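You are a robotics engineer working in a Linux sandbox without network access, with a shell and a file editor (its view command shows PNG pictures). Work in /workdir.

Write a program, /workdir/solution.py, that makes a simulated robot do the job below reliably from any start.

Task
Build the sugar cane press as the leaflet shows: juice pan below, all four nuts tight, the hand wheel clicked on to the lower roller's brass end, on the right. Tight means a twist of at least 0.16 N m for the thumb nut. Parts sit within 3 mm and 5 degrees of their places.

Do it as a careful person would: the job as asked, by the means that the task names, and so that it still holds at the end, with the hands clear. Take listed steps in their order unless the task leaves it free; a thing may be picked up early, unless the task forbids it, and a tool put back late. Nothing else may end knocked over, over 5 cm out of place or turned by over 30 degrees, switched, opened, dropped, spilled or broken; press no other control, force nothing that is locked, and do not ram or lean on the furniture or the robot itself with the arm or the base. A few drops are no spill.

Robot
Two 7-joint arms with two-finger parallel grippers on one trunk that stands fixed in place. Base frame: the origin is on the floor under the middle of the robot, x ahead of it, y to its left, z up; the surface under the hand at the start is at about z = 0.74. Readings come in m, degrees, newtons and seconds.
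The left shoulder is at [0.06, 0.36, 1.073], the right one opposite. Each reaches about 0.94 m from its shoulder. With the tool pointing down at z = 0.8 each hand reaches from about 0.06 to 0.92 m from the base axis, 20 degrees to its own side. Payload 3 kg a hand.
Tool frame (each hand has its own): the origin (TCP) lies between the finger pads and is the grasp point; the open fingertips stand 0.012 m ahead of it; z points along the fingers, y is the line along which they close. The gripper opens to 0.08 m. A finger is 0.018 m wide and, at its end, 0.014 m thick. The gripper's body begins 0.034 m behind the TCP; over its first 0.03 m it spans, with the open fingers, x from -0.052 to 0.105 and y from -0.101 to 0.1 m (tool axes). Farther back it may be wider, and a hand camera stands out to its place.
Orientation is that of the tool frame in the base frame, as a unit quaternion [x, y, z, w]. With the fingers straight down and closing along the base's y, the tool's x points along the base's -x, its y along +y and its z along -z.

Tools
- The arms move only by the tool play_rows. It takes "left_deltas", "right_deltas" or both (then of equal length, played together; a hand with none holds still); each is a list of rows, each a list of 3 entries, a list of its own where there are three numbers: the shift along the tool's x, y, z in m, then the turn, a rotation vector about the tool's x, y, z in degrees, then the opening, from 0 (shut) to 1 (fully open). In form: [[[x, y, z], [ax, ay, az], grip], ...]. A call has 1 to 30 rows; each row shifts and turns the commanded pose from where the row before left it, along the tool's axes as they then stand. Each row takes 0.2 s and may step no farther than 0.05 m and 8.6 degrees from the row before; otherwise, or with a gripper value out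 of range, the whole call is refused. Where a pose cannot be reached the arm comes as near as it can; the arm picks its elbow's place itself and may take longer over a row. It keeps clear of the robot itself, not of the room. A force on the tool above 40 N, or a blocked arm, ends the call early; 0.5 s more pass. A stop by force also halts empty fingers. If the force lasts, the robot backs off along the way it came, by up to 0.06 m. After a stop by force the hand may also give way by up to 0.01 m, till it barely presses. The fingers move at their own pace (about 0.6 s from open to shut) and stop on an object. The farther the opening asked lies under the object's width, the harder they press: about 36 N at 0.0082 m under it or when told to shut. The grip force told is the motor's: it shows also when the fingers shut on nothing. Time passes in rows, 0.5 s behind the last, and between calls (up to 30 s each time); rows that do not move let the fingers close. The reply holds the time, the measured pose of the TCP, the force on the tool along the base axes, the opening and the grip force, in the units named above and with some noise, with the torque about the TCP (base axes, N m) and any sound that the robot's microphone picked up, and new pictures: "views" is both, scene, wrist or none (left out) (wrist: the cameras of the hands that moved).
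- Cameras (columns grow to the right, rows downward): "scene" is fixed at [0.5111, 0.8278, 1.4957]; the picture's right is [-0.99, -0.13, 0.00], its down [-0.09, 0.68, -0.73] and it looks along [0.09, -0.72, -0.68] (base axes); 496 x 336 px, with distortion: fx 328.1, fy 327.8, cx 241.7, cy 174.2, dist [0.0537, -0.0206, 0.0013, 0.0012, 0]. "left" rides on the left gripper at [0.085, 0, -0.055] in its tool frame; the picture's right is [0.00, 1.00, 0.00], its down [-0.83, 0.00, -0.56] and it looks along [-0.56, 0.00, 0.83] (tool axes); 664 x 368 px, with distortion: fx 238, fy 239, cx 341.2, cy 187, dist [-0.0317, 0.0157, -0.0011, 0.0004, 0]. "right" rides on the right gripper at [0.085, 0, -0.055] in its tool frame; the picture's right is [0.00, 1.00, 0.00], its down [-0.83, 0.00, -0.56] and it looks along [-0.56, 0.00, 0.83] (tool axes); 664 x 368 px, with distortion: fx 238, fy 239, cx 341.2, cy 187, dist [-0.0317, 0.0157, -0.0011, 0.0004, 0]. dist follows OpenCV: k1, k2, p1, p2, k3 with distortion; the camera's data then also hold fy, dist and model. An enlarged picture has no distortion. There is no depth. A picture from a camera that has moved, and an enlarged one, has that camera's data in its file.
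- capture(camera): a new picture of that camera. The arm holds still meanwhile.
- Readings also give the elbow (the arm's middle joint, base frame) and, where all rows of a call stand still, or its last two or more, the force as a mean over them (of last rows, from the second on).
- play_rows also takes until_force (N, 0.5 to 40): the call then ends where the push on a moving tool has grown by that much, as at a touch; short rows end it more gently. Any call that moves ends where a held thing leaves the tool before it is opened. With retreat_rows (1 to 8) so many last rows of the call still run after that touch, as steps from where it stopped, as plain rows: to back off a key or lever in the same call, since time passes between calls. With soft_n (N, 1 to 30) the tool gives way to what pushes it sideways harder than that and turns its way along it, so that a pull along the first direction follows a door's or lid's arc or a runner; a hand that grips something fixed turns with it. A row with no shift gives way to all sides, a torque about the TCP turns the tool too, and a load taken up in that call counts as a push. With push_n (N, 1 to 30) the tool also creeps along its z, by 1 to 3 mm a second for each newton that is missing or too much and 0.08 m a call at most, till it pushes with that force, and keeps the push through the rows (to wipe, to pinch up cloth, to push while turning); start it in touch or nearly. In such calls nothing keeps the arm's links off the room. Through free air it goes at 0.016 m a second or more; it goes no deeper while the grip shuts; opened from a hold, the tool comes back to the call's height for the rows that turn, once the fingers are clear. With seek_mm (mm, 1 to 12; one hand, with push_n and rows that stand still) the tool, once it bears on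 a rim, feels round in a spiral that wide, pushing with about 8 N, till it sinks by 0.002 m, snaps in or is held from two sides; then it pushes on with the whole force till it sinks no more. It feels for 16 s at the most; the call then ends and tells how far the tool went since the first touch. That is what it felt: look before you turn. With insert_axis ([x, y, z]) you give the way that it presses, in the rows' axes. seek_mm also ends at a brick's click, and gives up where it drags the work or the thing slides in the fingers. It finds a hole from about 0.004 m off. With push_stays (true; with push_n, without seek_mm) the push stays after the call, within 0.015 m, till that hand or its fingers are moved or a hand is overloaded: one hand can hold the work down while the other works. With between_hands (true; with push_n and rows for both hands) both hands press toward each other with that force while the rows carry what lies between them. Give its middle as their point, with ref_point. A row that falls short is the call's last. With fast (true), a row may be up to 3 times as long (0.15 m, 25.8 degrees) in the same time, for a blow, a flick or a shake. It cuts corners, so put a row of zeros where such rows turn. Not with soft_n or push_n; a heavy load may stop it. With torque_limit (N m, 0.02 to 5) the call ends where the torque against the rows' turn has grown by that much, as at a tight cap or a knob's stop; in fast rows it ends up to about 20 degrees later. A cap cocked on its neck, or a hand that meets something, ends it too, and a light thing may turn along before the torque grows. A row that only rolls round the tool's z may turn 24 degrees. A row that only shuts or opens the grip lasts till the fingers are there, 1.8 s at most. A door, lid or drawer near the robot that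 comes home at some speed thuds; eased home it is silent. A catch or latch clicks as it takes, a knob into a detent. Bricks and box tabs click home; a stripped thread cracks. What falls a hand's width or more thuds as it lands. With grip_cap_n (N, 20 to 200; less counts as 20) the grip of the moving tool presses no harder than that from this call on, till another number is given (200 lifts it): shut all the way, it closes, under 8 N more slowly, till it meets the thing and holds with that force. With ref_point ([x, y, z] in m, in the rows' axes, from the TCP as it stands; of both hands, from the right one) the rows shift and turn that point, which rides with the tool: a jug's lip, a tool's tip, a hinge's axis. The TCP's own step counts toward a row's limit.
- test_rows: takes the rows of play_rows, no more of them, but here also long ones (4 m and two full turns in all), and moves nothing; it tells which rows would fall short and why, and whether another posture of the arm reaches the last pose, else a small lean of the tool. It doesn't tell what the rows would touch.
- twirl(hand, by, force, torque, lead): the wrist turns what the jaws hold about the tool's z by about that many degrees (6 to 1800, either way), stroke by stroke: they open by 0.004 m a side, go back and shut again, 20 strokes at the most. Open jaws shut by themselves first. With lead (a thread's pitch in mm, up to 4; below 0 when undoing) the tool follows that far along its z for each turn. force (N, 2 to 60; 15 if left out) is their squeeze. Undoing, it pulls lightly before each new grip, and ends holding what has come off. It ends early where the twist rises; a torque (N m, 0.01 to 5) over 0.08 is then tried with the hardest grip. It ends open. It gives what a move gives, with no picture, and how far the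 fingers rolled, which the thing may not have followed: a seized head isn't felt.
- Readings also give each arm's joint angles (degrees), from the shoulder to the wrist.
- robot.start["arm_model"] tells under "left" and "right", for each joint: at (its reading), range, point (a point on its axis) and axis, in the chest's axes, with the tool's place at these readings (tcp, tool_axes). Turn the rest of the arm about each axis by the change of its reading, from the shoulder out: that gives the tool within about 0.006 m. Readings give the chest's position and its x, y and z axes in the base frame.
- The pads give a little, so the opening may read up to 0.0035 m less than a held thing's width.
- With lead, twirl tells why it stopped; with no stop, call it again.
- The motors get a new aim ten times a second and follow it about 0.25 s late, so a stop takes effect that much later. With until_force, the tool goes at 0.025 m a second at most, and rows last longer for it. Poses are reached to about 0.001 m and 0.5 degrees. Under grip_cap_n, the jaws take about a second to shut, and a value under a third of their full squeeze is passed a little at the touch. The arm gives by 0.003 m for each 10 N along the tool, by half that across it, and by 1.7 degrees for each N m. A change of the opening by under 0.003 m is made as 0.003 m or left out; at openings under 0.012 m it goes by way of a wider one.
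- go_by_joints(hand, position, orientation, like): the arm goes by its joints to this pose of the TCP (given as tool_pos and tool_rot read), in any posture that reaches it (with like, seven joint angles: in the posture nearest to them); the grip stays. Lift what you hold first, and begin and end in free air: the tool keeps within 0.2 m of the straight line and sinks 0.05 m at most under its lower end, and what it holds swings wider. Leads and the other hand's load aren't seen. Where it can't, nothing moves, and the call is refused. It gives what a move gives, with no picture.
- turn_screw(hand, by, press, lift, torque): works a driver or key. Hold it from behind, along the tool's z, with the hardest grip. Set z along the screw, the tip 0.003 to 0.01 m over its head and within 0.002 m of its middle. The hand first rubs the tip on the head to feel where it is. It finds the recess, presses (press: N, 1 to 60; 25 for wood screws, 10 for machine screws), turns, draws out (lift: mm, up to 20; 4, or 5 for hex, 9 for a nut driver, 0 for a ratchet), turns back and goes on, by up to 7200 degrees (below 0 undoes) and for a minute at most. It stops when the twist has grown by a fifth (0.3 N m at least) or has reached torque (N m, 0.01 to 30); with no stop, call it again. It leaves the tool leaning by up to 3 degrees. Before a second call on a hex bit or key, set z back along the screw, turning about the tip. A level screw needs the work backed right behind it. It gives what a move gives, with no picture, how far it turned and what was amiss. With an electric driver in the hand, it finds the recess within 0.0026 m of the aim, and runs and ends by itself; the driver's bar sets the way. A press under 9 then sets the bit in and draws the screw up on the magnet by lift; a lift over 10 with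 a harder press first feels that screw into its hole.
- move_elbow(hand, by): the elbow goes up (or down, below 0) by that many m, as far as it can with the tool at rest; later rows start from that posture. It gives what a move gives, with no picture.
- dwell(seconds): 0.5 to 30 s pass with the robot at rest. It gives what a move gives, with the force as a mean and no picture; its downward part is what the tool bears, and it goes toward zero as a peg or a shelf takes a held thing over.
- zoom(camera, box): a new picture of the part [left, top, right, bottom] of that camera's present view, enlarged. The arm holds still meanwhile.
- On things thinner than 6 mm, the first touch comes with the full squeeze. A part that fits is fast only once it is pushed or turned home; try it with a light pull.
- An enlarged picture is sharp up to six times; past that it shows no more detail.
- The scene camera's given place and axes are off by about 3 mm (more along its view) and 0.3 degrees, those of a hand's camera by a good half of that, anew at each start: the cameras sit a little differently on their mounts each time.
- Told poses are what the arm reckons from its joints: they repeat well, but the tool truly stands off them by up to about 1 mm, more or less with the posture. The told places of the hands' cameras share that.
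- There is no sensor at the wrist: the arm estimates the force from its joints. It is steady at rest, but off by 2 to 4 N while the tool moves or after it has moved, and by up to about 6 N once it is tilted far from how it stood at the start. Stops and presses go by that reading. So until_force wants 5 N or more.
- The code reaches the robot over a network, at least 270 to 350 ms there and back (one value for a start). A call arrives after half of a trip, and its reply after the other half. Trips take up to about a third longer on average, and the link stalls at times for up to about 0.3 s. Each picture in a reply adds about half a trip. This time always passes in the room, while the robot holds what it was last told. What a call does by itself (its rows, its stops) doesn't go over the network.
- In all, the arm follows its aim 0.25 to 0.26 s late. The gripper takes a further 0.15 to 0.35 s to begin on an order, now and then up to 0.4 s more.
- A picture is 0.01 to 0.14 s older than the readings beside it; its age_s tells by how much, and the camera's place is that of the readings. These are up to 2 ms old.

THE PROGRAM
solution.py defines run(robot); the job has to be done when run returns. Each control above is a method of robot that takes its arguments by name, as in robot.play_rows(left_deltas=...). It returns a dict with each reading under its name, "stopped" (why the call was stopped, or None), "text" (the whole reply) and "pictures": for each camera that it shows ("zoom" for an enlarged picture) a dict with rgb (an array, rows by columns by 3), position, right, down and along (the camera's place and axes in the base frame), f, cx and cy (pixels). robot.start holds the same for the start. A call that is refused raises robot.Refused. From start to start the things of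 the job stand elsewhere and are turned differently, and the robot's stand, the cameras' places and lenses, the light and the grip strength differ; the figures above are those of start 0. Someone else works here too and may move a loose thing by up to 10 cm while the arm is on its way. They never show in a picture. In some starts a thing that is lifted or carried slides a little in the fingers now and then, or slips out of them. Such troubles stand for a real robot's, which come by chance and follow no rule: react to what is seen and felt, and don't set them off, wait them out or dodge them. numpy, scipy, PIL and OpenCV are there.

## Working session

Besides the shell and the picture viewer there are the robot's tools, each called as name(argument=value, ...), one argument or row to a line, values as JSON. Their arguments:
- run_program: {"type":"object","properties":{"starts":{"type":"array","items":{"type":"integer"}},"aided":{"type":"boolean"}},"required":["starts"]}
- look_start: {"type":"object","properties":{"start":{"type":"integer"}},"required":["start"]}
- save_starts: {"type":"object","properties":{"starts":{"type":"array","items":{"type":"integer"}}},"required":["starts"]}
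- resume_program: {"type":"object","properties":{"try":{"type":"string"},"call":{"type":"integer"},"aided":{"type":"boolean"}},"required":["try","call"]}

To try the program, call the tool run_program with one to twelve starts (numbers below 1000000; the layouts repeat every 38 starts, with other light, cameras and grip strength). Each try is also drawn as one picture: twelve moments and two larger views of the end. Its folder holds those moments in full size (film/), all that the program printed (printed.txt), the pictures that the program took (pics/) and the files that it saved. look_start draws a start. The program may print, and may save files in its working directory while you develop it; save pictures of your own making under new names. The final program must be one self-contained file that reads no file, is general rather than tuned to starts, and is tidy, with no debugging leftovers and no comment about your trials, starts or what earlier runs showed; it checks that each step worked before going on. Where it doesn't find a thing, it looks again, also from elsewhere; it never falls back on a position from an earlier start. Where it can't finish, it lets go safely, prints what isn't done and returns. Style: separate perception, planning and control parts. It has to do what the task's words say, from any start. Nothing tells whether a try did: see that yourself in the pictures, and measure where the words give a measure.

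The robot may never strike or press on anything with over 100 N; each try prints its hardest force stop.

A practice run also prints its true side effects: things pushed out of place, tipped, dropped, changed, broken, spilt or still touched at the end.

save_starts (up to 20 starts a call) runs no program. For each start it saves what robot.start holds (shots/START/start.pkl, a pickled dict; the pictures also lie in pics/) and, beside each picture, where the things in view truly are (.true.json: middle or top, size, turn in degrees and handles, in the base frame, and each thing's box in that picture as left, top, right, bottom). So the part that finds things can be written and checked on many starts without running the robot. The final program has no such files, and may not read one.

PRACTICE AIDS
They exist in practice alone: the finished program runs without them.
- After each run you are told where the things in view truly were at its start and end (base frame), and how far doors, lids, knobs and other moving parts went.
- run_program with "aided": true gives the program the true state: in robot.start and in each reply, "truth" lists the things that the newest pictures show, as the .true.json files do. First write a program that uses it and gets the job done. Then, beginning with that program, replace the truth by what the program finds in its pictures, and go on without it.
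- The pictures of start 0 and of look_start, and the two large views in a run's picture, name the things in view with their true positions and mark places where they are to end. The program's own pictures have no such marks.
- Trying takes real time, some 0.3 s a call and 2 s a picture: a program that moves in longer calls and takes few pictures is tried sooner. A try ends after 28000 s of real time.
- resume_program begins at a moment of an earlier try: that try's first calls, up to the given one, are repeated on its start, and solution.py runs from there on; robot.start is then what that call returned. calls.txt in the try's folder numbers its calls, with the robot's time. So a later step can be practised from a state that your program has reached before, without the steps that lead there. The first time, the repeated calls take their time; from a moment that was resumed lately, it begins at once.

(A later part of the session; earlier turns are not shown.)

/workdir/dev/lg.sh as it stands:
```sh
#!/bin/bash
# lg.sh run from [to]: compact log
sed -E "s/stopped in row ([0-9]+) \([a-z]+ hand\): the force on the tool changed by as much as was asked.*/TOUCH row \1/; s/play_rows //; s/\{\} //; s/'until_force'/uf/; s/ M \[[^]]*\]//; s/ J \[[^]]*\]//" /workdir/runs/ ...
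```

View /tmp/m.png

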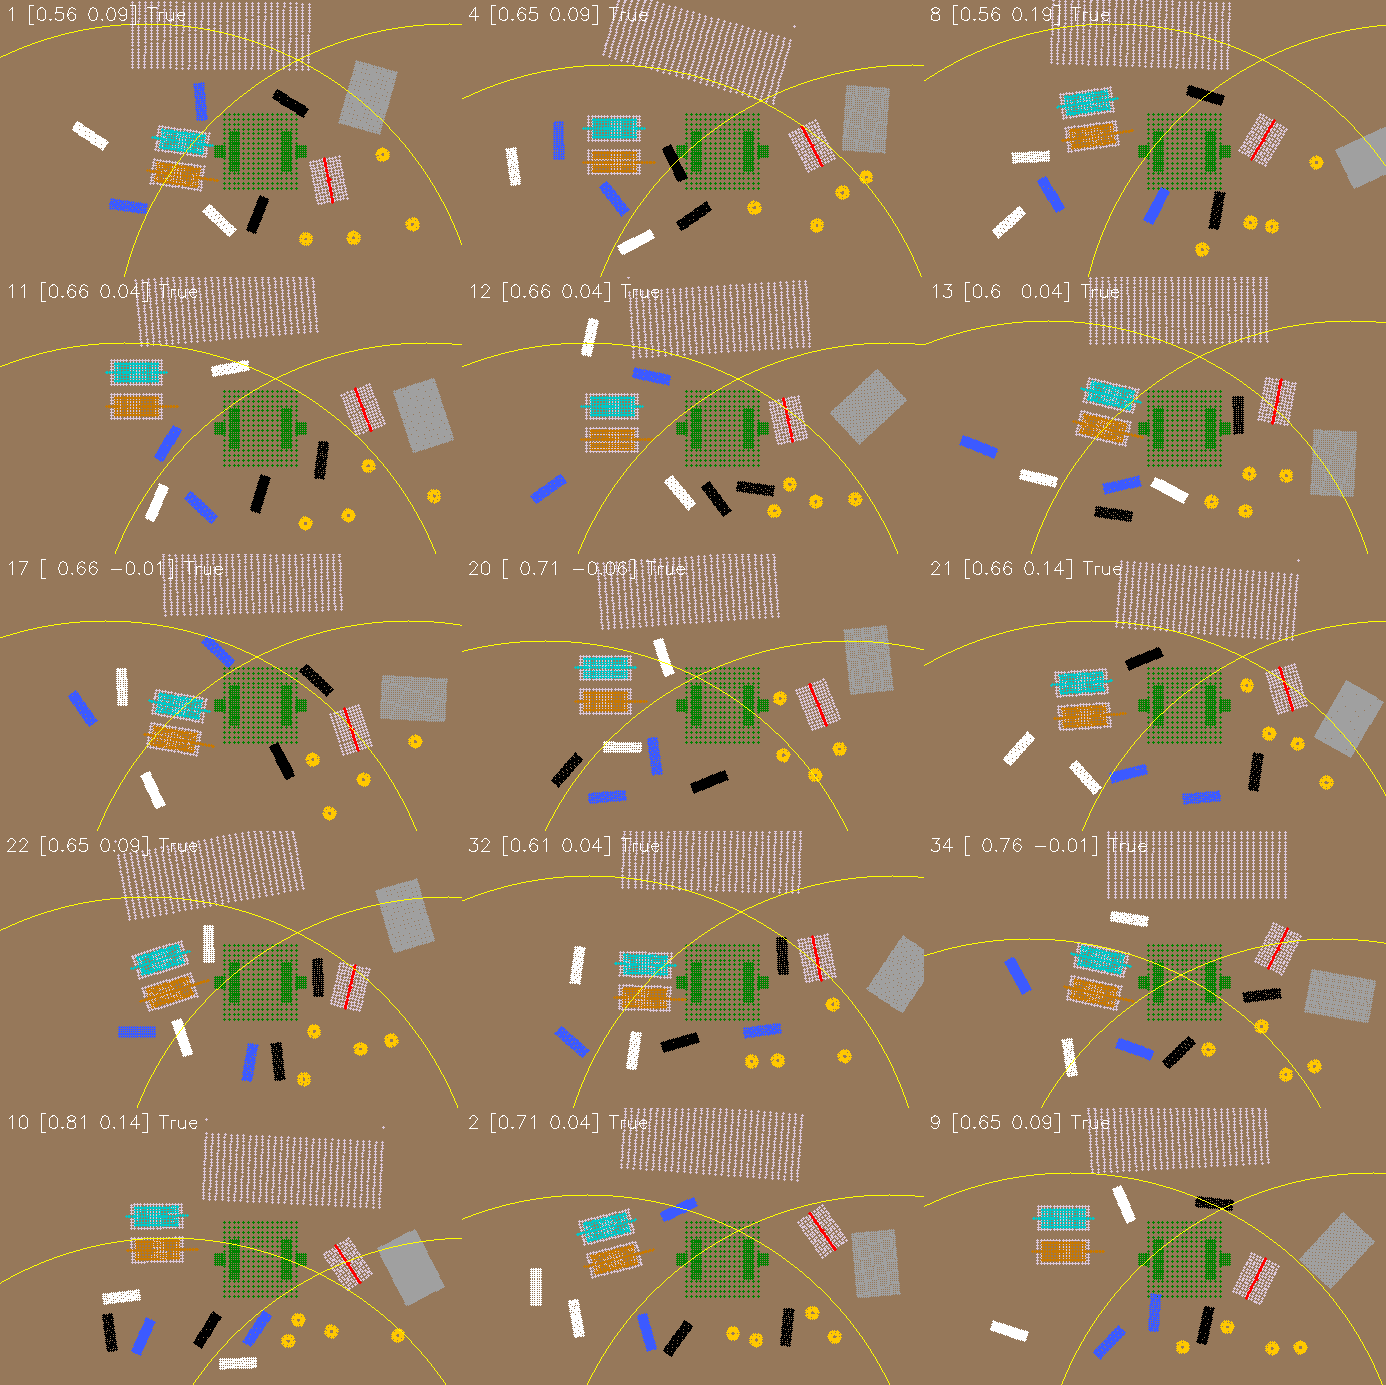

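run_program(
  starts=[45,81,91,92,95,99,101,103,105,107,111,112],
  aided=true,
)

```text
start 45: the program ran to its end; ended at 1187 s after 377 calls; force stops 0; side effects: cp nut3 is still touched; picture: runs/030_start45/film.png
truly, at the start (base frame, m): juice pan middle [0.7, -0.244, 0.755], turned -97.0 degrees; bottom bearing middle [0.498, 0.323, 0.751], turned 151.0 degrees; bottom bearing middle [0.477, 0.553, 0.751], turned -29.0 degrees; spacer bearing middle [0.6, 0.256, 0.765], turned 69.0 degrees; spacer bearing middle [0.516, -0.118, 0.765], turned 19.0 degrees; clamp bearing middle [0.474, 0.208, 0.756], turned -105.0 degrees; clamp bearing middle [0.489, 0.095, 0.756], turned -121.0 degrees; drive roller middle [0.622, 0.413, 0.77], turned 162.0 degrees; plain roller middle [0.702, 0.4, 0.77], turned 162.0 degrees; thumb nut middle [0.525, -0.011, 0.748], turned 105.0 degrees; thumb nut middle [0.452, -0.01, 0.748], turned 116.0 degrees; thumb nut middle [0.453, -0.095, 0.748], turned -171.0 degrees; thumb nut middle [0.56, -0.27, 0.748], turned -32.0 degrees; hand wheel middle [0.666, -0.018, 0.805], turned 103.0 degrees; roller rest middle [0.662, 0.414, 0.748], turned -108.0 degrees; wheel holder middle [0.665, -0.014, 0.757], turned -77.0 degrees
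truly, at the end (base frame, m): juice pan middle [0.657, 0.138, 0.767], turned -90.0 degrees; bottom bearing middle [0.657, 0.202, 0.821], turned 90.0 degrees; bottom bearing middle [0.656, 0.078, 0.821], turned -91.0 degrees; spacer bearing middle [0.657, 0.203, 0.857], turned 90.0 degrees; spacer bearing middle [0.657, 0.078, 0.857], turned 90.0 degrees; clamp bearing middle [0.658, 0.201, 0.898], turned -90.0 degrees; clamp bearing middle [0.657, 0.078, 0.898], turned -90.0 degrees; drive roller middle [0.657, 0.128, 0.832], turned 180.0 degrees; plain roller middle [0.657, 0.141, 0.882], turned 180.0 degrees; thumb nut middle [0.687, 0.078, 0.923], turned 112.0 degrees; thumb nut middle [0.627, 0.078, 0.923], turned 130.0 degrees; thumb nut middle [0.687, 0.202, 0.923], turned -146.0 degrees; thumb nut middle [0.392, 0.509, 1.083], turned 158.0 degrees; hand wheel middle [0.666, -0.018, 0.805], turned 103.0 degrees
Trying again: the juice pan is not where it was.
Trying again: the left hand did not get through: stopped in row 4 (left hand): the held thing left the tool; the commanded pose is now the measured one.
Trying again: the left hand did not get through: stopped in row 4 (left hand): the held thing left the tool; the commanded pose is now the measured one.
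Trying again: the thumb nut does not go on to its stud.
There is no way to get a thumb nut to its seat.
Not fitted: thumb nut, hand wheel

start 81: the program ran to its end; ended at 256 s after 111 calls; force stops 0; side effects: none; picture: runs/030_start81/film.png
truly, at the start (base frame, m): juice pan middle [0.727, -0.368, 0.755], turned -73.0 degrees; bottom bearing middle [0.708, 0.339, 0.751], turned -132.0 degrees; bottom bearing middle [0.583, 0.241, 0.751], turned -21.0 degrees; spacer bearing middle [0.671, 0.233, 0.765], turned 16.0 degrees; spacer bearing middle [0.533, 0.128, 0.765], turned -9.0 degrees; clamp bearing middle [0.69, 0.101, 0.756], turned -76.0 degrees; clamp bearing middle [0.611, -0.031, 0.756], turned -17.0 degrees; drive roller middle [0.8, 0.237, 0.77], turned 178.0 degrees; plain roller middle [0.88, 0.248, 0.77], turned 178.0 degrees; thumb nut middle [0.55, -0.201, 0.748], turned -6.0 degrees; thumb nut middle [0.548, -0.155, 0.748], turned 171.0 degrees; thumb nut middle [0.654, -0.215, 0.748], turned -161.0 degrees; thumb nut middle [0.565, -0.257, 0.748], turned -50.0 degrees; hand wheel middle [0.796, -0.2, 0.805], turned 61.0 degrees
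truly, at the end (base frame, m): juice pan middle [0.756, -0.01, 0.767], turned -90.0 degrees; bottom bearing middle [0.757, -0.072, 0.821], turned -90.0 degrees; bottom bearing middle [0.583, 0.241, 0.751], turned -21.0 degrees; spacer bearing middle [0.671, 0.233, 0.765], turned 16.0 degrees; spacer bearing middle [0.537, 0.044, 0.765], turned -30.0 degrees; clamp bearing middle [0.69, 0.101, 0.756], turned -76.0 degrees; clamp bearing middle [0.611, -0.031, 0.756], turned -17.0 degrees; drive roller middle [0.8, 0.237, 0.77], turned 178.0 degrees; plain roller middle [0.88, 0.248, 0.77], turned 178.0 degrees; thumb nut middle [0.55, -0.201, 0.748], turned -6.0 degrees; thumb nut middle [0.548, -0.155, 0.748], turned 171.0 degrees; thumb nut middle [0.654, -0.215, 0.748], turned -161.0 degrees; thumb nut middle [0.565, -0.257, 0.748], turned -50.0 degrees; hand wheel middle [0.796, -0.2, 0.805], turned 61.0 degrees; clay lid middle [0.572, 0.71, 0.757], turned -90.0 degrees
Trying again: no free way for the right hand.
Trying again: no free way for the right hand.
Trying again: no free way for the right hand.
Trying again: no free way for the right hand.
Trying again: no free way for the right hand.
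Trying again: no free way for the right hand.
Trying again: no free way for the right hand.
Not fitted: bottom bearing, drive roller, spacer bearing, spacer bearing, plain roller, clamp bearing, clamp bearing, thumb nut, thumb nut, thumb nut, thumb nut, hand wheel

start 91: the program ran to its end; ended at 1273 s after 345 calls; force stops 0; side effects: none; picture: runs/030_start91/film.png
truly, at the start (base frame, m): juice pan middle [0.726, -0.277, 0.755], turned -68.0 degrees; bottom bearing middle [0.465, 0.296, 0.751], turned 42.0 degrees; bottom bearing middle [0.417, 0.485, 0.751], turned 5.0 degrees; spacer bearing middle [0.434, 0.217, 0.765], turned 70.0 degrees; spacer bearing middle [0.435, 0.128, 0.765], turned 54.0 degrees; clamp bearing middle [0.466, -0.005, 0.756], turned 155.0 degrees; clamp bearing middle [0.393, 0.334, 0.756], turned 13.0 degrees; drive roller middle [0.595, 0.31, 0.77], turned -173.0 degrees; plain roller middle [0.673, 0.333, 0.77], turned -173.0 degrees; thumb nut middle [0.391, -0.077, 0.748], turned -87.0 degrees; thumb nut middle [0.478, -0.088, 0.748], turned -39.0 degrees; thumb nut middle [0.497, -0.16, 0.748], turned -2.0 degrees; hand wheel middle [0.696, -0.123, 0.805], turned 118.0 degrees; roller rest middle [0.631, 0.328, 0.748], turned -83.0 degrees; wheel holder middle [0.694, -0.12, 0.757], turned -62.0 degrees; leaflet middle [0.839, 0.176, 0.873], turned -91.0 degrees
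truly, at the end (base frame, m): juice pan middle [0.606, 0.04, 0.767], turned -90.0 degrees; bottom bearing middle [0.607, 0.103, 0.821], turned 90.0 degrees; bottom bearing middle [0.607, -0.023, 0.821], turned 90.0 degrees; spacer bearing middle [0.607, 0.102, 0.857], turned 90.0 degrees; spacer bearing middle [0.607, -0.023, 0.857], turned 90.0 degrees; clamp bearing middle [0.606, 0.102, 0.898], turned 90.0 degrees; clamp bearing middle [0.607, -0.023, 0.898], turned -90.0 degrees; drive roller middle [0.607, 0.027, 0.832], turned 180.0 degrees; plain roller middle [0.607, 0.04, 0.882], turned -180.0 degrees; thumb nut middle [0.577, 0.102, 0.923], turned -57.0 degrees; thumb nut middle [0.577, -0.022, 0.923], turned -23.0 degrees; thumb nut middle [0.637, -0.022, 0.923], turned 13.0 degrees; thumb nut middle [0.637, 0.102, 0.923], turned -158.0 degrees; hand wheel middle [0.608, -0.057, 0.831], turned 1.0 degrees; clay lid middle [0.512, 0.69, 0.757], turned -90.0 degrees; clay lid middle [0.422, 0.76, 0.757], turned -90.0 degrees
Trying again: the hand touched something on its way to the clamp bearing.
Trying again: the clamp bearing is not where it was.
The press is built.

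start 92: the program ran to its end; ended at 1201 s after 323 calls; force stops 0; side effects: none; picture: runs/030_start92/film.png
truly, at the start (base frame, m): juice pan middle [0.821, -0.096, 0.755], turned 160.0 degrees; bottom bearing middle [0.548, 0.267, 0.751], turned -125.0 degrees; bottom bearing middle [0.49, 0.432, 0.751], turned -80.0 degrees; spacer bearing middle [0.503, 0.358, 0.765], turned 79.0 degrees; spacer bearing middle [0.573, 0.501, 0.765], turned -94.0 degrees; clamp bearing middle [0.461, 0.15, 0.756], turned -97.0 degrees; clamp bearing middle [0.471, 0.088, 0.756], turned 95.0 degrees; drive roller middle [0.639, 0.363, 0.77], turned -176.0 degrees; plain roller middle [0.718, 0.382, 0.77], turned -176.0 degrees; thumb nut middle [0.554, 0.002, 0.748], turned -26.0 degrees; thumb nut middle [0.468, -0.038, 0.748], turned 165.0 degrees; thumb nut middle [0.588, -0.139, 0.748], turned -89.0 degrees; thumb nut middle [0.61, -0.203, 0.748], turned -31.0 degrees; hand wheel middle [0.671, -0.069, 0.805], turned 93.0 degrees; wheel holder middle [0.671, -0.066, 0.757], turned -87.0 degrees
truly, at the end (base frame, m): juice pan middle [0.658, 0.142, 0.767], turned 90.0 degrees; bottom bearing middle [0.658, 0.077, 0.821], turned -90.0 degrees; bottom bearing middle [0.658, 0.203, 0.821], turned -90.0 degrees; spacer bearing middle [0.658, 0.203, 0.857], turned 90.0 degrees; spacer bearing middle [0.658, 0.077, 0.857], turned -90.0 degrees; clamp bearing middle [0.658, 0.203, 0.898], turned -90.0 degrees; clamp bearing middle [0.658, 0.078, 0.898], turned 90.0 degrees; drive roller middle [0.658, 0.128, 0.832], turned 180.0 degrees; plain roller middle [0.658, 0.141, 0.882], turned 180.0 degrees; thumb nut middle [0.687, 0.078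, 0.923], turned -24.0 degrees; thumb nut middle [0.687, 0.202, 0.923], turned -164.0 degrees; thumb nut middle [0.627, 0.078, 0.923], turned -112.0 degrees; thumb nut middle [0.627, 0.202, 0.923], turned -1.0 degrees; hand wheel middle [0.658, 0.044, 0.831], turned 5.0 degrees
The press is built.

start 95: the program ran to its end; ended at 1213 s after 321 calls; force stops 0; side effects: none; picture: runs/030_start95/film.png
truly, at the start (base frame, m): juice pan middle [0.642, -0.374, 0.755], turned -115.0 degrees; bottom bearing middle [0.383, 0.349, 0.751], turned -2.0 degrees; bottom bearing middle [0.369, 0.237, 0.751], turned -24.0 degrees; spacer bearing middle [0.604, 0.147, 0.765], turned 81.0 degrees; spacer bearing middle [0.444, 0.331, 0.765], turned 27.0 degrees; clamp bearing middle [0.437, 0.13, 0.756], turned -178.0 degrees; clamp bearing middle [0.632, -0.16, 0.756], turned 5.0 degrees; drive roller middle [0.569, 0.269, 0.77], turned 179.0 degrees; plain roller middle [0.649, 0.281, 0.77], turned 179.0 degrees; thumb nut middle [0.36, 0.048, 0.748], turned 26.0 degrees; thumb nut middle [0.338, -0.08, 0.748], turned -143.0 degrees; thumb nut middle [0.485, -0.241, 0.748], turned -57.0 degrees; thumb nut middle [0.419, -0.368, 0.748], turned 70.0 degrees; hand wheel middle [0.456, -0.163, 0.805], turned 81.0 degrees; wheel holder middle [0.457, -0.159, 0.757], turned -99.0 degrees
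truly, at the end (base frame, m): juice pan middle [0.557, -0.009, 0.767], turned -90.0 degrees; bottom bearing middle [0.557, 0.053, 0.821], turned -90.0 degrees; bottom bearing middle [0.558, -0.073, 0.821], turned -90.0 degrees; spacer bearing middle [0.557, 0.053, 0.857], turned 90.0 degrees; spacer bearing middle [0.558, -0.073, 0.857], turned 90.0 degrees; clamp bearing middle [0.557, 0.053, 0.898], turned 90.0 degrees; clamp bearing middle [0.557, -0.072, 0.898], turned 90.0 degrees; drive roller middle [0.558, -0.023, 0.832], turned 180.0 degrees; plain roller middle [0.558, -0.009, 0.882], turned -180.0 degrees; thumb nut middle [0.587, -0.072, 0.923], turned -4.0 degrees; thumb nut middle [0.587, 0.052, 0.923], turned -113.0 degrees; thumb nut middle [0.527, -0.072, 0.923], turned 22.0 degrees; thumb nut middle [0.527, 0.052, 0.923], turned 113.0 degrees; hand wheel middle [0.558, -0.108, 0.831], turned 1.0 degrees; clay lid middle [0.462, 0.64, 0.757], turned -90.0 degrees; clay mould middle [0.552, 0.62, 0.755], turned -90.0 degrees
Trying again: the fingers missed the clamp bearing.
The press is built.

start 99: the program ran to its end; ended at 1133 s after 434 calls; force stops 3, the hardest at 43 N; side effects: none; picture: runs/030_start99/film.png
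truly, at the start (base frame, m): juice pan middle [0.576, -0.236, 0.755], turned -15.0 degrees; bottom bearing middle [0.71, 0.433, 0.751], turned -125.0 degrees; bottom bearing middle [0.445, 0.341, 0.751], turned -96.0 degrees; spacer bearing middle [0.422, 0.41, 0.765], turned 106.0 degrees; spacer bearing middle [0.671, 0.268, 0.765], turned 179.0 degrees; clamp bearing middle [0.412, 0.151, 0.756], turned -118.0 degrees; clamp bearing middle [0.526, -0.014, 0.756], turned -118.0 degrees; drive roller middle [0.541, 0.388, 0.77], turned -176.0 degrees; plain roller middle [0.62, 0.406, 0.77], turned -176.0 degrees; thumb nut middle [0.427, 0.074, 0.748], turned 42.0 degrees; thumb nut middle [0.456, -0.132, 0.748], turned 99.0 degrees; thumb nut middle [0.511, -0.092, 0.748], turned -3.0 degrees; thumb nut middle [0.461, -0.25, 0.748], turned 86.0 degrees; hand wheel middle [0.699, -0.058, 0.805], turned 112.0 degrees; roller rest middle [0.578, 0.403, 0.748], turned -86.0 degrees; leaflet middle [0.919, 0.193, 0.873], turned -92.0 degrees
truly, at the end (base frame, m): juice pan middle [0.606, 0.14, 0.767], turned -90.0 degrees; bottom bearing middle [0.608, 0.077, 0.821], turned -90.0 degrees; bottom bearing middle [0.608, 0.202, 0.821], turned -90.0 degrees; spacer bearing middle [0.607, 0.078, 0.857], turned 90.0 degrees; spacer bearing middle [0.607, 0.202, 0.857], turned 90.0 degrees; clamp bearing middle [0.608, 0.078, 0.898], turned -90.0 degrees; clamp bearing middle [0.607, 0.203, 0.898], turned -90.0 degrees; drive roller middle [0.608, 0.129, 0.832], turned -180.0 degrees; plain roller middle [0.608, 0.142, 0.882], turned -180.0 degrees; thumb nut middle [0.637, 0.078, 0.923], turned 23.0 degrees; thumb nut middle [0.577, 0.078, 0.93], turned 95.0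 degrees; thumb nut middle [0.637, 0.202, 0.923], turned 24.0 degrees; thumb nut middle [0.816, 0.691, 0.753], turned -46.0 degrees; hand wheel middle [0.699, -0.058, 0.805], turned 112.0 degrees; roller rest middle [0.579, 0.403, 0.748], turned -86.0 degrees
Trying again: the fingers missed the bottom bearing.
Trying again: the thumb nut does not go on to its stud.
Trying again: the left hand did not get through: stopped in row 8 (left hand): the held thing left the tool; the commanded pose is now the measured one.
Trying again: the thumb nut does not go on to its stud.
Trying again: the left hand did not get through: stopped in row 4 (left hand): the force on the tool passed its limit at 40 N (the readings are from after the stop); the commanded pose is now the measured one.
There is no way to get a thumb nut to its seat.
Not fitted: thumb nut, thumb nut, hand wheel

start 101: the program ran to its end; ended at 1226 s after 315 calls; force stops 0; side effects: none; picture: runs/030_start101/film.png
truly, at the start (base frame, m): juice pan middle [0.757, -0.417, 0.755], turned -88.0 degrees; bottom bearing middle [0.565, 0.247, 0.751], turned -47.0 degrees; bottom bearing middle [0.591, 0.152, 0.751], turned 111.0 degrees; spacer bearing middle [0.652, 0.347, 0.765], turned 96.0 degrees; spacer bearing middle [0.575, 0.085, 0.765], turned -90.0 degrees; clamp bearing middle [0.636, -0.243, 0.756], turned 169.0 degrees; clamp bearing middle [0.598, 0.001, 0.756], turned -55.0 degrees; drive roller middle [0.747, 0.22, 0.77], turned -170.0 degrees; plain roller middle [0.823, 0.246, 0.77], turned -170.0 degrees; thumb nut middle [0.62, -0.142, 0.748], turned 61.0 degrees; thumb nut middle [0.542, -0.235, 0.748], turned -109.0 degrees; thumb nut middle [0.571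, -0.326, 0.748], turned 176.0 degrees; thumb nut middle [0.616, -0.398, 0.748], turned -95.0 degrees; hand wheel middle [0.753, -0.29, 0.805], turned 59.0 degrees
truly, at the end (base frame, m): juice pan middle [0.757, -0.06, 0.767], turned -90.0 degrees; bottom bearing middle [0.758, -0.123, 0.821], turned -90.0 degrees; bottom bearing middle [0.758, 0.003, 0.821], turned -90.0 degrees; spacer bearing middle [0.758, 0.003, 0.857], turned -90.0 degrees; spacer bearing middle [0.758, -0.123, 0.857], turned -90.0 degrees; clamp bearing middle [0.757, 0.003, 0.898], turned -90.0 degrees; clamp bearing middle [0.757, -0.123, 0.898], turned -90.0 degrees; drive roller middle [0.758, -0.073, 0.832], turned 0.0 degrees; plain roller middle [0.758, -0.061, 0.882], turned 180.0 degrees; thumb nut middle [0.787, -0.122, 0.923], turned 69.0 degrees; thumb nut middle [0.727, 0.002, 0.923], turned -94.0 degrees; thumb nut middle [0.727, -0.122, 0.923], turned -168.0 degrees; thumb nut middle [0.787, 0.002, 0.923], turned 29.0 degrees; hand wheel middle [0.758, -0.157, 0.831], turned 2.0 degrees; clay lid middle [0.572, 0.66, 0.757], turned -90.0 degrees; clay lid middle [0.662, 0.59, 0.757], turned -90.0 degrees
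The press is built.

start 103: the program ran to its end; ended at 1158 s after 519 calls; force stops 2, the hardest at 43 N; side effects: cp nut2 is still touched; cp nut3 is still touched; picture: runs/030_start103/film.png
truly, at the start (base frame, m): juice pan middle [0.66, -0.413, 0.755], turned 115.0 degrees; bottom bearing middle [0.464, 0.271, 0.751], turned 127.0 degrees; bottom bearing middle [0.501, 0.363, 0.751], turned -12.0 degrees; spacer bearing middle [0.546, -0.263, 0.765], turned -157.0 degrees; spacer bearing middle [0.55, 0.11, 0.765], turned -116.0 degrees; clamp bearing middle [0.571, 0.239, 0.756], turned -118.0 degrees; clamp bearing middle [0.465, 0.157, 0.756], turned -11.0 degrees; drive roller middle [0.664, 0.201, 0.77], turned -178.0 degrees; plain roller middle [0.743, 0.217, 0.77], turned -178.0 degrees; thumb nut middle [0.504, -0.12, 0.748], turned 12.0 degrees; thumb nut middle [0.466, -0.195, 0.748], turned 8.0 degrees; thumb nut middle [0.468, -0.27, 0.748], turned -2.0 degrees; thumb nut middle [0.49, -0.386, 0.748], turned -120.0 degrees; hand wheel middle [0.652, -0.226, 0.805], turned 63.0 degrees; roller rest middle [0.702, 0.216, 0.748], turned -88.0 degrees; wheel holder middle [0.654, -0.222, 0.757], turned -117.0 degrees
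truly, at the end (base frame, m): juice pan middle [0.657, -0.06, 0.767], turned 90.0 degrees; bottom bearing middle [0.657, -0.123, 0.821], turned 90.0 degrees; bottom bearing middle [0.657, 0.001, 0.821], turned -90.0 degrees; spacer bearing middle [0.657, 0.002, 0.857], turned 90.0 degrees; spacer bearing middle [0.658, -0.122, 0.857], turned -90.0 degrees; clamp bearing middle [0.657, 0.002, 0.898], turned -90.0 degrees; clamp bearing middle [0.657, -0.122, 0.898], turned -90.0 degrees; drive roller middle [0.658, -0.073, 0.832], turned 180.0 degrees; plain roller middle [0.658, -0.061, 0.882], turned -180.0 degrees; thumb nut middle [0.687, -0.122, 0.923], turned -3.0 degrees; thumb nut middle [0.687, 0.002, 0.93], turned -42.0 degrees; thumb nut middle [0.39, 0.51, 1.089], turned -113.0 degrees; thumb nut middle [0.388, -0.511, 1.089], turned -45.0 degrees; hand wheel middle [0.652, -0.226, 0.805], turned 63.0 degrees; clay lid middle [0.472, 0.66, 0.757], turned -90.0 degrees; clay lid middle [0.562, 0.59, 0.757], turned -90.0 degrees
Trying again: the juice pan is not where it was.
Trying again: the thumb nut does not go on to its stud.
Trying again: the left hand did not get through: it fell short.
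Trying again: the left hand did not get through: stopped in row 5 (left hand): the held thing left the tool; the commanded pose is now the measured one.
Trying again: the thumb nut does not go on to its stud.
Trying again: the left hand did not get through: stopped in row 1 (left hand): the force on the tool passed its limit at 40 N (the readings are from after the stop); the commanded pose is now the measured one.
There is no way to get a thumb nut to its seat.
Not fitted: thumb nut, thumb nut, thumb nut, hand wheel

start 105: the program ran to its end; ended at 487 s after 258 calls; force stops 0; side effects: none; picture: runs/030_start105/film.png
truly, at the start (base frame, m): juice pan middle [0.76, -0.352, 0.755], turned -102.0 degrees; bottom bearing middle [0.469, 0.109, 0.751], turned -13.0 degrees; bottom bearing middle [0.535, 0.074, 0.751], turned -12.0 degrees; spacer bearing middle [0.78, 0.099, 0.765], turned 79.0 degrees; spacer bearing middle [0.55, -0.126, 0.765], turned 7.0 degrees; clamp bearing middle [0.437, -0.185, 0.756], turned 13.0 degrees; clamp bearing middle [0.451, -0.063, 0.756], turned 8.0 degrees; drive roller middle [0.675, 0.264, 0.77], turned 157.0 degrees; plain roller middle [0.753, 0.244, 0.77], turned 157.0 degrees; thumb nut middle [0.52, -0.04, 0.748], turned 12.0 degrees; thumb nut middle [0.505, -0.189, 0.748], turned -89.0 degrees; thumb nut middle [0.554, -0.216, 0.748], turned 64.0 degrees; thumb nut middle [0.498, -0.327, 0.748], turned -119.0 degrees; hand wheel middle [0.727, -0.225, 0.805], turned 108.0 degrees; roller rest middle [0.715, 0.261, 0.748], turned -113.0 degrees
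truly, at the end (base frame, m): juice pan middle [0.657, -0.01, 0.767], turned 90.0 degrees; bottom bearing middle [0.658, -0.072, 0.821], turned -90.0 degrees; spacer bearing middle [0.425, 0.181, 0.75], turned 156.0 degrees; spacer bearing middle [0.657, -0.072, 0.857], turned 90.0 degrees; clamp bearing middle [0.437, -0.185, 0.756], turned 13.0 degrees; clamp bearing middle [0.451, -0.063, 0.756], turned 8.0 degrees; drive roller middle [0.658, -0.022, 0.832], turned 180.0 degrees; thumb nut middle [0.52, -0.04, 0.748], turned 12.0 degrees; thumb nut middle [0.505, -0.189, 0.748], turned -89.0 degrees; thumb nut middle [0.554, -0.216, 0.748], turned 64.0 degrees; thumb nut middle [0.498, -0.327, 0.748], turned -119.0 degrees; hand wheel middle [0.727, -0.225, 0.805], turned 108.0 degrees; clay lid middle [0.562, 0.64, 0.757], turned -90.0 degrees; clay lid middle [0.472, 0.71, 0.757], turned -90.0 degrees; clay lid middle [0.562, 0.73, 0.757], turned -90.0 degrees; clay mould middle [0.652, 0.62, 0.755], turned -90.0 degrees
Trying again: the right hand did not get through: stopped in row 5 (right hand): the held thing left the tool; the commanded pose is now the measured one.
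Trying again: the right hand did not get through: stopped in row 4 (right hand): the held thing left the tool; the commanded pose is now the measured one.
Trying again: the right hand did not get through: stopped in row 4 (right hand): the held thing left the tool; the commanded pose is now the measured one.
Trying again: the left hand did not get through: stopped in row 4 (left hand): the held thing left the tool; the commanded pose is now the measured one.
Trying again: the left hand did not get through: stopped in row 15 (left hand): the held thing left the tool; the commanded pose is now the measured one.
There is no way to get a spacer bearing to its seat.
Not fitted: spacer bearing, plain roller, clamp bearing, clamp bearing, thumb nut, thumb nut, thumb nut, thumb nut, hand wheel

start 107: the program ran to its end; ended at 1222 s after 312 calls; force stops 0; side effects: none; picture: runs/030_start107/film.png
truly, at the start (base frame, m): juice pan middle [0.786, -0.329, 0.755], turned 86.0 degrees; bottom bearing middle [0.499, 0.431, 0.751], turned -17.0 degrees; bottom bearing middle [0.649, 0.383, 0.751], turned 5.0 degrees; spacer bearing middle [0.635, 0.254, 0.765], turned -65.0 degrees; spacer bearing middle [0.552, 0.285, 0.765], turned -163.0 degrees; clamp bearing middle [0.589, 0.177, 0.756], turned 79.0 degrees; clamp bearing middle [0.593, -0.137, 0.756], turned 70.0 degrees; drive roller middle [0.735, 0.264, 0.77], turned -180.0 degrees; plain roller middle [0.815, 0.278, 0.77], turned -180.0 degrees; thumb nut middle [0.528, 0.022, 0.748], turned -140.0 degrees; thumb nut middle [0.524, -0.041, 0.748], turned 128.0 degrees; thumb nut middle [0.569, -0.266, 0.748], turned 177.0 degrees; thumb nut middle [0.569, -0.315, 0.748], turned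 138.0 degrees; hand wheel middle [0.786, -0.139, 0.805], turned 89.0 degrees
truly, at the end (base frame, m): juice pan middle [0.708, 0.039, 0.767], turned 90.0 degrees; bottom bearing middle [0.708, 0.103, 0.821], turned -90.0 degrees; bottom bearing middle [0.708, -0.023, 0.821], turned 90.0 degrees; spacer bearing middle [0.708, 0.103, 0.857], turned -90.0 degrees; spacer bearing middle [0.708, -0.023, 0.857], turned 90.0 degrees; clamp bearing middle [0.708, 0.102, 0.898], turned 90.0 degrees; clamp bearing middle [0.708, -0.022, 0.898], turned 90.0 degrees; drive roller middle [0.708, 0.028, 0.832], turned 180.0 degrees; plain roller middle [0.708, 0.041, 0.882], turned 180.0 degrees; thumb nut middle [0.737, -0.022, 0.923], turned -156.0 degrees; thumb nut middle [0.737, 0.102, 0.923], turned 144.0 degrees; thumb nut middle [0.677, -0.022, 0.923], turned -138.0 degrees; thumb nut middle [0.677, 0.102, 0.923], turned 156.0 degrees; hand wheel middle [0.708, -0.057, 0.831], turned 1.0 degrees; clay lid middle [0.522, 0.76, 0.757], turned -90.0 degrees; clay lid middle [0.612, 0.69, 0.757], turned -90.0 degrees
The press is built.

start 111: the program ran to its end; ended at 1543 s after 508 calls; force stops 0; side effects: cp nut3 is still touched; picture: runs/030_start111/film.png
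truly, at the start (base frame, m): juice pan middle [0.688, -0.384, 0.755], turned 97.0 degrees; bottom bearing middle [0.531, 0.28, 0.751], turned -137.0 degrees; bottom bearing middle [0.667, 0.417, 0.751], turned 133.0 degrees; spacer bearing middle [0.476, 0.429, 0.765], turned -147.0 degrees; spacer bearing middle [0.488, 0.01, 0.765], turned -154.0 degrees; clamp bearing middle [0.53, 0.161, 0.756], turned 84.0 degrees; clamp bearing middle [0.815, 0.187, 0.756], turned 165.0 degrees; drive roller middle [0.626, 0.165, 0.77], turned 171.0 degrees; plain roller middle [0.707, 0.165, 0.77], turned 171.0 degrees; thumb nut middle [0.491, -0.073, 0.748], turned -156.0 degrees; thumb nut middle [0.503, -0.176, 0.748], turned 63.0 degrees; thumb nut middle [0.497, -0.248, 0.748], turned 91.0 degrees; thumb nut middle [0.493, -0.424, 0.748], turned -25.0 degrees; hand wheel middle [0.644, -0.215, 0.805], turned 100.0 degrees; wheel holder middle [0.643, -0.211, 0.757], turned -80.0 degrees; roller rest middle [0.666, 0.172, 0.748], turned -99.0 degrees
truly, at the end (base frame, m): juice pan middle [0.657, -0.008, 0.767], turned 90.0 degrees; bottom bearing middle [0.658, 0.052, 0.821], turned 90.0 degrees; bottom bearing middle [0.658, -0.072, 0.821], turned 89.0 degrees; spacer bearing middle [0.658, 0.053, 0.857], turned -90.0 degrees; spacer bearing middle [0.657, -0.072, 0.857], turned -91.0 degrees; clamp bearing middle [0.657, -0.072, 0.898], turned 91.0 degrees; clamp bearing middle [0.658, 0.053, 0.898], turned 90.0 degrees; drive roller middle [0.658, -0.021, 0.832], turned 180.0 degrees; plain roller middle [0.657, -0.011, 0.882], turned 179.0 degrees; thumb nut middle [0.627, -0.073, 0.922], turned -11.0 degrees; thumb nut middle [0.687, -0.072, 0.923],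 turned 77.0 degrees; thumb nut middle [0.687, 0.052, 0.923], turned 111.0 degrees; thumb nut middle [0.393, -0.506, 1.086], turned -112.0 degrees; hand wheel middle [0.644, -0.215, 0.805], turned 100.0 degrees; clay lid middle [0.562, 0.64, 0.757], turned -90.0 degrees; clay lid middle [0.472, 0.71, 0.757], turned -90.0 degrees
Trying again: the left hand did not get through: stopped in row 4 (left hand): the held thing left the tool; the commanded pose is now the measured one.
Trying again: the left hand did not get through: stopped in row 4 (left hand): the held thing left the tool; the commanded pose is now the measured one.
Trying again: the thumb nut does not come tight.
Trying again: the right hand did not get through: stopped in row 4 (right hand): the held thing left the tool; the commanded pose is now the measured one.
Trying again: the right hand did not get through: stopped in row 4 (right hand): the held thing left the tool; the commanded pose is now the measured one.
Trying again: the thumb nut does not go on to its stud.
There is no way to get a thumb nut to its seat.
Not fitted: thumb nut, thumb nut, hand wheel

start 112: the program ran to its end; ended at 1026 s after 395 calls; force stops 0; side effects: cp nut0 is still touched; picture: runs/030_start112/film.png
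truly, at the start (base frame, m): juice pan middle [0.703, -0.293, 0.755], turned 173.0 degrees; bottom bearing middle [0.707, 0.477, 0.751], turned 172.0 degrees; bottom bearing middle [0.613, 0.286, 0.751], turned -57.0 degrees; spacer bearing middle [0.548, 0.12, 0.765], turned 54.0 degrees; spacer bearing middle [0.541, 0.461, 0.765], turned -14.0 degrees; clamp bearing middle [0.509, -0.011, 0.756], turned -132.0 degrees; clamp bearing middle [0.61, 0.211, 0.756], turned 111.0 degrees; drive roller middle [0.733, 0.301, 0.77], turned 159.0 degrees; plain roller middle [0.813, 0.285, 0.77], turned 159.0 degrees; thumb nut middle [0.688, -0.097, 0.748], turned -42.0 degrees; thumb nut middle [0.635, -0.178, 0.748], turned 52.0 degrees; thumb nut middle [0.618, -0.117, 0.748], turned 95.0 degrees; thumb nut middle [0.553, -0.245, 0.748], turned -174.0 degrees; hand wheel middle [0.815, -0.139, 0.805], turned 57.0 degrees; wheel holder middle [0.817, -0.136, 0.757], turned -123.0 degrees
truly, at the end (base frame, m): juice pan middle [0.706, 0.09, 0.767], turned -90.0 degrees; bottom bearing middle [0.708, 0.027, 0.821], turned 90.0 degrees; bottom bearing middle [0.707, 0.152, 0.821], turned -89.0 degrees; spacer bearing middle [0.708, 0.152, 0.857], turned 90.0 degrees; spacer bearing middle [0.708, 0.028, 0.857], turned -90.0 degrees; clamp bearing middle [0.707, 0.028, 0.898], turned -90.0 degrees; clamp bearing middle [0.708, 0.152, 0.898], turned 90.0 degrees; drive roller middle [0.708, 0.078, 0.832], turned -180.0 degrees; plain roller middle [0.708, 0.091, 0.882], turned 180.0 degrees; thumb nut middle [0.608, -0.241, 1.117], turned 110.0 degrees; thumb nut middle [0.369, -0.459, 0.748], turned 65.0 degrees; thumb nut middle [0.737, 0.028, 0.923], turned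 101.0 degrees; thumb nut middle [0.737, 0.152, 0.923], turned -144.0 degrees; hand wheel middle [0.815, -0.139, 0.805], turned 57.0 degrees; wheel holder middle [0.817, -0.136, 0.757], turned -123.0 degrees
Trying again: the fingers missed the thumb nut.
Trying again: the thumb nut does not go on to its stud.
Trying again: the thumb nut does not go on to its stud.
Trying again: no free way for the right hand.
Trying again: no free way for the right hand.
Trying again: no free way for the right hand.
Trying again: no free way for the right hand.
Trying again: no free way for the right hand.
Trying again: no free way for the right hand.
Stopped: no free way for the right hand.
Not fitted: thumb nut, thumb nut, hand wheel
```

```bash
cd /workdir; awk 'NR%8==1' /tmp/mon.txt | tr '\n' ';'; echo
cat > dev/ev.sh <<'E'
#!/bin/bash
# ev.sh RUNPREFIX [starts]: trouble events
cd /workdir/runs; p=$1; shift
for d in $(if [ $# -gt 0 ]; then for s in "$@"; do echo ${p}_start$s; done; else ls -d ${p}_start*; fi); do echo "== $d"; grep -h '^#' $d/log.txt | awk '/ take /{t=$4" "$5" "$6} /RECOVER|NOW/{print $0, (/RECOVER/? "<"t">":"")}' | sed -E 's/ hand did not get through: stopped in row/ row/; s/\([a-z]+ hand\): //; s/; the commanded pose is now the measured one//; s/^# //; s/RECOVER //; s/\(the readings are from after the stop\)//; s/\.0,/,/g' | cut -c1-${W:-190}; done
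E
chmod +x dev/ev.sh; dev/ev.sh 030 45 105 111
```

```text
== 030_start45
46  the juice pan is not where it was <right juice pan>
190  the left row 4 the held thing left the tool <left clamp bearing>
194 NOW clamp bearing [([0.474, 0.208, 0.756], -105, 0), ([0.489, 0.096, 0.756], -118, 0)] [([0.474, 0.208, 0.756], -105, 0), ([0.489, 0.096, 0.756], -118, 0)] 
295  the left row 4 the held thing left the tool <left thumb nut>
299 NOW thumb nut [([0.687, 0.078, 0.923], 112, 0), ([0.627, 0.078, 0.923], 130, 0), ([0.687, 0.202, 0.923], -146, 0), ([0.559, -0.269, 0.748], -25, 0)] [([0.687, 0.078, 0.923], 112, 0), ([0
329  the thumb nut does not go on to its stud <left thumb nut>
332 NOW thumb nut [([0.687, 0.078, 0.923], 112, 0), ([0.627, 0.078, 0.923], 130, 0), ([0.687, 0.202, 0.923], -146, 0), ([0.627, 0.202, 0.996], 22, 0)] [([0.687, 0.078, 0.923], 112, 0), ([0.6
== 030_start105
53  the right row 5 the held thing left the tool <right juice pan>
57 NOW juice pan [([0.704, -0.342, 0.755], -102, 0)] [([0.704, -0.342, 0.755], -102, 0)] 
68  the right row 4 the held thing left the tool <right juice pan>
72 NOW juice pan [([0.703, -0.342, 0.755], -101, 0)] [([0.703, -0.342, 0.755], -101, 0)] 
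100  the right row 4 the held thing left the tool <right bottom bearing>
104 NOW bottom bearing [([0.469, 0.109, 0.751], -13, 0), ([0.535, 0.074, 0.751], -12, 0)] [([0.469, 0.109, 0.751], -13, 0), ([0.535, 0.074, 0.751], -12, 0)] 
120  the left row 4 the held thing left the tool <left bottom bearing>
124 NOW bottom bearing [([0.469, 0.103, 0.751], -7, 0), ([0.535, 0.074, 0.751], -12, 0)] [([0.469, 0.103, 0.751], -7, 0), ([0.535, 0.074, 0.751], -12, 0)] 
210  the left row 15 the held thing left the tool <left spacer bearing>
214 NOW spacer bearing [([0.425, 0.181, 0.75], 156, 90)] [([0.425, 0.181, 0.75], 156, 90)] 
== 030_start111
181  the left row 4 the held thing left the tool <left clamp bearing>
185 NOW clamp bearing [([0.656, -0.072, 0.898], 90, 0), ([0.816, 0.186, 0.756], 166, 0)] [([0.656, -0.072, 0.898], 90, 0), ([0.816, 0.186, 0.756], 166, 0)] 
252  the left row 4 the held thing left the tool <left thumb nut>
256 NOW thumb nut [([0.448, -0.089, 0.748], 41, 180), ([0.687, -0.072, 0.923], 77, 0), ([0.687, 0.052, 0.923], 111, 0), ([0.493, -0.424, 0.748], -25, 0)] [([0.448, -0.089, 0.748], 41, 180), 
278  the thumb nut does not come tight <left thumb nut>
330  the right row 4 the held thing left the tool <right thumb nut>
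334 NOW thumb nut [([0.626, -0.072, 0.922], -4, 180), ([0.687, -0.072, 0.923], 77, 0), ([0.687, 0.052, 0.923], 111, 0), ([0.492, -0.422, 0.748], -25, 0)] [([0.626, -0.072, 0.922], -4, 180), 
386  the right row 4 the held thing left the tool <right thumb nut>
390 NOW thumb nut [([0.626, -0.072, 0.922], -4, 180), ([0.498, -0.379, 0.748], -3, 180)] [([0.626, -0.072, 0.922], -4, 180), ([0.498, -0.379, 0.748], -3, 180)] 
461  the thumb nut does not go on to its stud <right thumb nut>
464 NOW thumb nut [([0.627, -0.073, 0.922], -11, 180), ([0.687, -0.072, 0.923], 77, 0), ([0.687, 0.052, 0.923], 111, 0), ([0.62, -0.073, 1.003], 23, 180)] [([0.627, -0.073, 0.922], -11, 180)awk: fatal: cannot open file `/tmp/mon.txt' for reading: No such file or directory
```

```bash
cd /workdir; dev/ev.sh 030 91 95 99 103 112 | grep -v NOW | awk '!s[$2$3$4$5$6$7$8$9]++ || !/free way/'; echo; W=170 dev/lg.sh 030_start45 186 191;  W=170 dev/lg.sh 030_start111 246 253; W=170 dev/lg.sh 030_start105 96 101
```

```text
== 030_start91
189  the hand touched something on its way to the clamp bearing <right clamp bearing>
194  the clamp bearing is not where it was <right clamp bearing>
== 030_start95
165  the fingers missed the clamp bearing <right clamp bearing>
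== 030_start99
99  the fingers missed the bottom bearing <left bottom bearing>
295  the thumb nut does not go on to its stud <left thumb nut>
304  the left row 8 the held thing left the tool <left thumb nut>
381  the thumb nut does not go on to its stud <left thumb nut>
386  the left row 4 the force on the tool passed its limit at 40 N  <left thumb nut>
== 030_start103
46  the juice pan is not where it was <right juice pan>
262  the thumb nut does not go on to its stud <left thumb nut>
329  the left hand did not get through: it fell short <left thumb nut>
334  the left row 5 the held thing left the tool <left thumb nut>
407  the thumb nut does not go on to its stud <right thumb nut>
472  the left row 1 the force on the tool passed its limit at 40 N  <left thumb nut>
== 030_start112
191  the fingers missed the thumb nut <left thumb nut>
264  the thumb nut does not go on to its stud <right thumb nut>
338  the thumb nut does not go on to its stud <right thumb nut>
347  no free way for the right hand <right thumb nut>

186 349.6 left 1 [0.4937, 0.093, 0.8126] F [-0.5, 1.4, 0.7] w 0.0323 0.1  
187 352.3 left 9 {uf: 7.0} [0.4939, 0.0924, 0.7671] F [-0.8, 1.1, 1.9] w 0.0323 0.1  
188 353.8 left 1 [0.4939, 0.0923, 0.7673] F [-0.7, 1.7, 1.4] w 0.0197 35.8  
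# 189 held clamp bearing [-1.1 -0.3  0.5]mm [-0.1  -0.15 -0.18]deg {'black': 0.64, 'hole': 0.95} 0.0197 true [([-1.1, -0.4, -0.0], -121.0, 0)]
190 356.3 left 4 [0.4935, 0.0926, 0.8346] F [0.0, 1.0, 1.3] w 0.0 26.6 stopped in row 4 (left hand): the held thing left the tool; the commanded pose is now the measured 
# 190 RECOVER  the left hand did not get through: stopped in row 4 (left hand): the held thing left the tool; the commanded pose is now the measured one
191 357.8 left 1 [0.4936, 0.0923, 0.8347] F [-0.2, 0.8, 1.5] w 0.012 0.1  
246 748.8 left 13 [0.4917, -0.0713, 0.8292] F [-0.4, 0.2, 0.3] w 0.0402 0.0  
248 750.3 left 1 [0.4915, -0.0724, 0.7998] F [1.3, 0.0, 0.3] w 0.0402 0.0  
249 753.1 left 10 {uf: 7.0} [0.4915, -0.0727, 0.7546] F [0.0, -1.2, -0.1] w 0.0402 0.0  
250 754.6 left 1 [0.4914, -0.0727, 0.7544] F [-0.2, -1.1, 0.1] w 0.0272 40.1  
# 251 held thumb nut [ 0.   0.1 -0.7]mm [ 0.04 -0.15 -0.  ]deg {'brass': 0.99, 'hole': 1.0} 0.0272 true [([-0.8, 0.4, -0.5], -156.0, 0)]
252 756.8 left 4 [0.492, -0.0725, 0.83] F [-0.3, -0.2, -0.2] w 0.0 28.6 stopped in row 4 (left hand): the held thing left the tool; the commanded pose is now the measured
# 252 RECOVER  the left hand did not get through: stopped in row 4 (left hand): the held thing left the tool; the commanded pose is now the measured one
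253 758.2 left 1 [0.4919, -0.0726, 0.83] F [-0.2, -0.1, -0.3] w 0.012 0.0  
96 172.4 right 1 [0.4716, 0.1166, 0.8024] F [-0.1, 0.0, 0.1] w 0.0316 0.1  
97 175.0 right 9 {uf: 7.0} [0.4714, 0.117, 0.7571] F [-0.9, 0.2, 1.7] w 0.0316 0.0  
98 176.4 right 1 [0.4712, 0.1168, 0.757] F [-1.0, 0.1, 1.7] w 0.0197 27.4  
# 99 held bottom bearing [-0.6 -0.4 -0.3]mm [-0.05 -0.47  0.02]deg {'hole': 1.0, 'white': 1.0} 0.0197 true [([0.8, 0.4, -0.2], -13.0, 0)]
100 178.5 right 4 [0.4714, 0.1162, 0.8189] F [-0.7, 0.4, 0.6] w 0.0 22.3 stopped in row 4 (right hand): the held thing left the tool; the commanded pose is now the measur
# 100 RECOVER  the right hand did not get through: stopped in row 4 (right hand): the held thing left the tool; the commanded pose is now the measured one
101 179.7 right 1 [0.4715, 0.1164, 0.8192] F [-1.0, 0.2, 1.2] w 0.0119 0.1  
```

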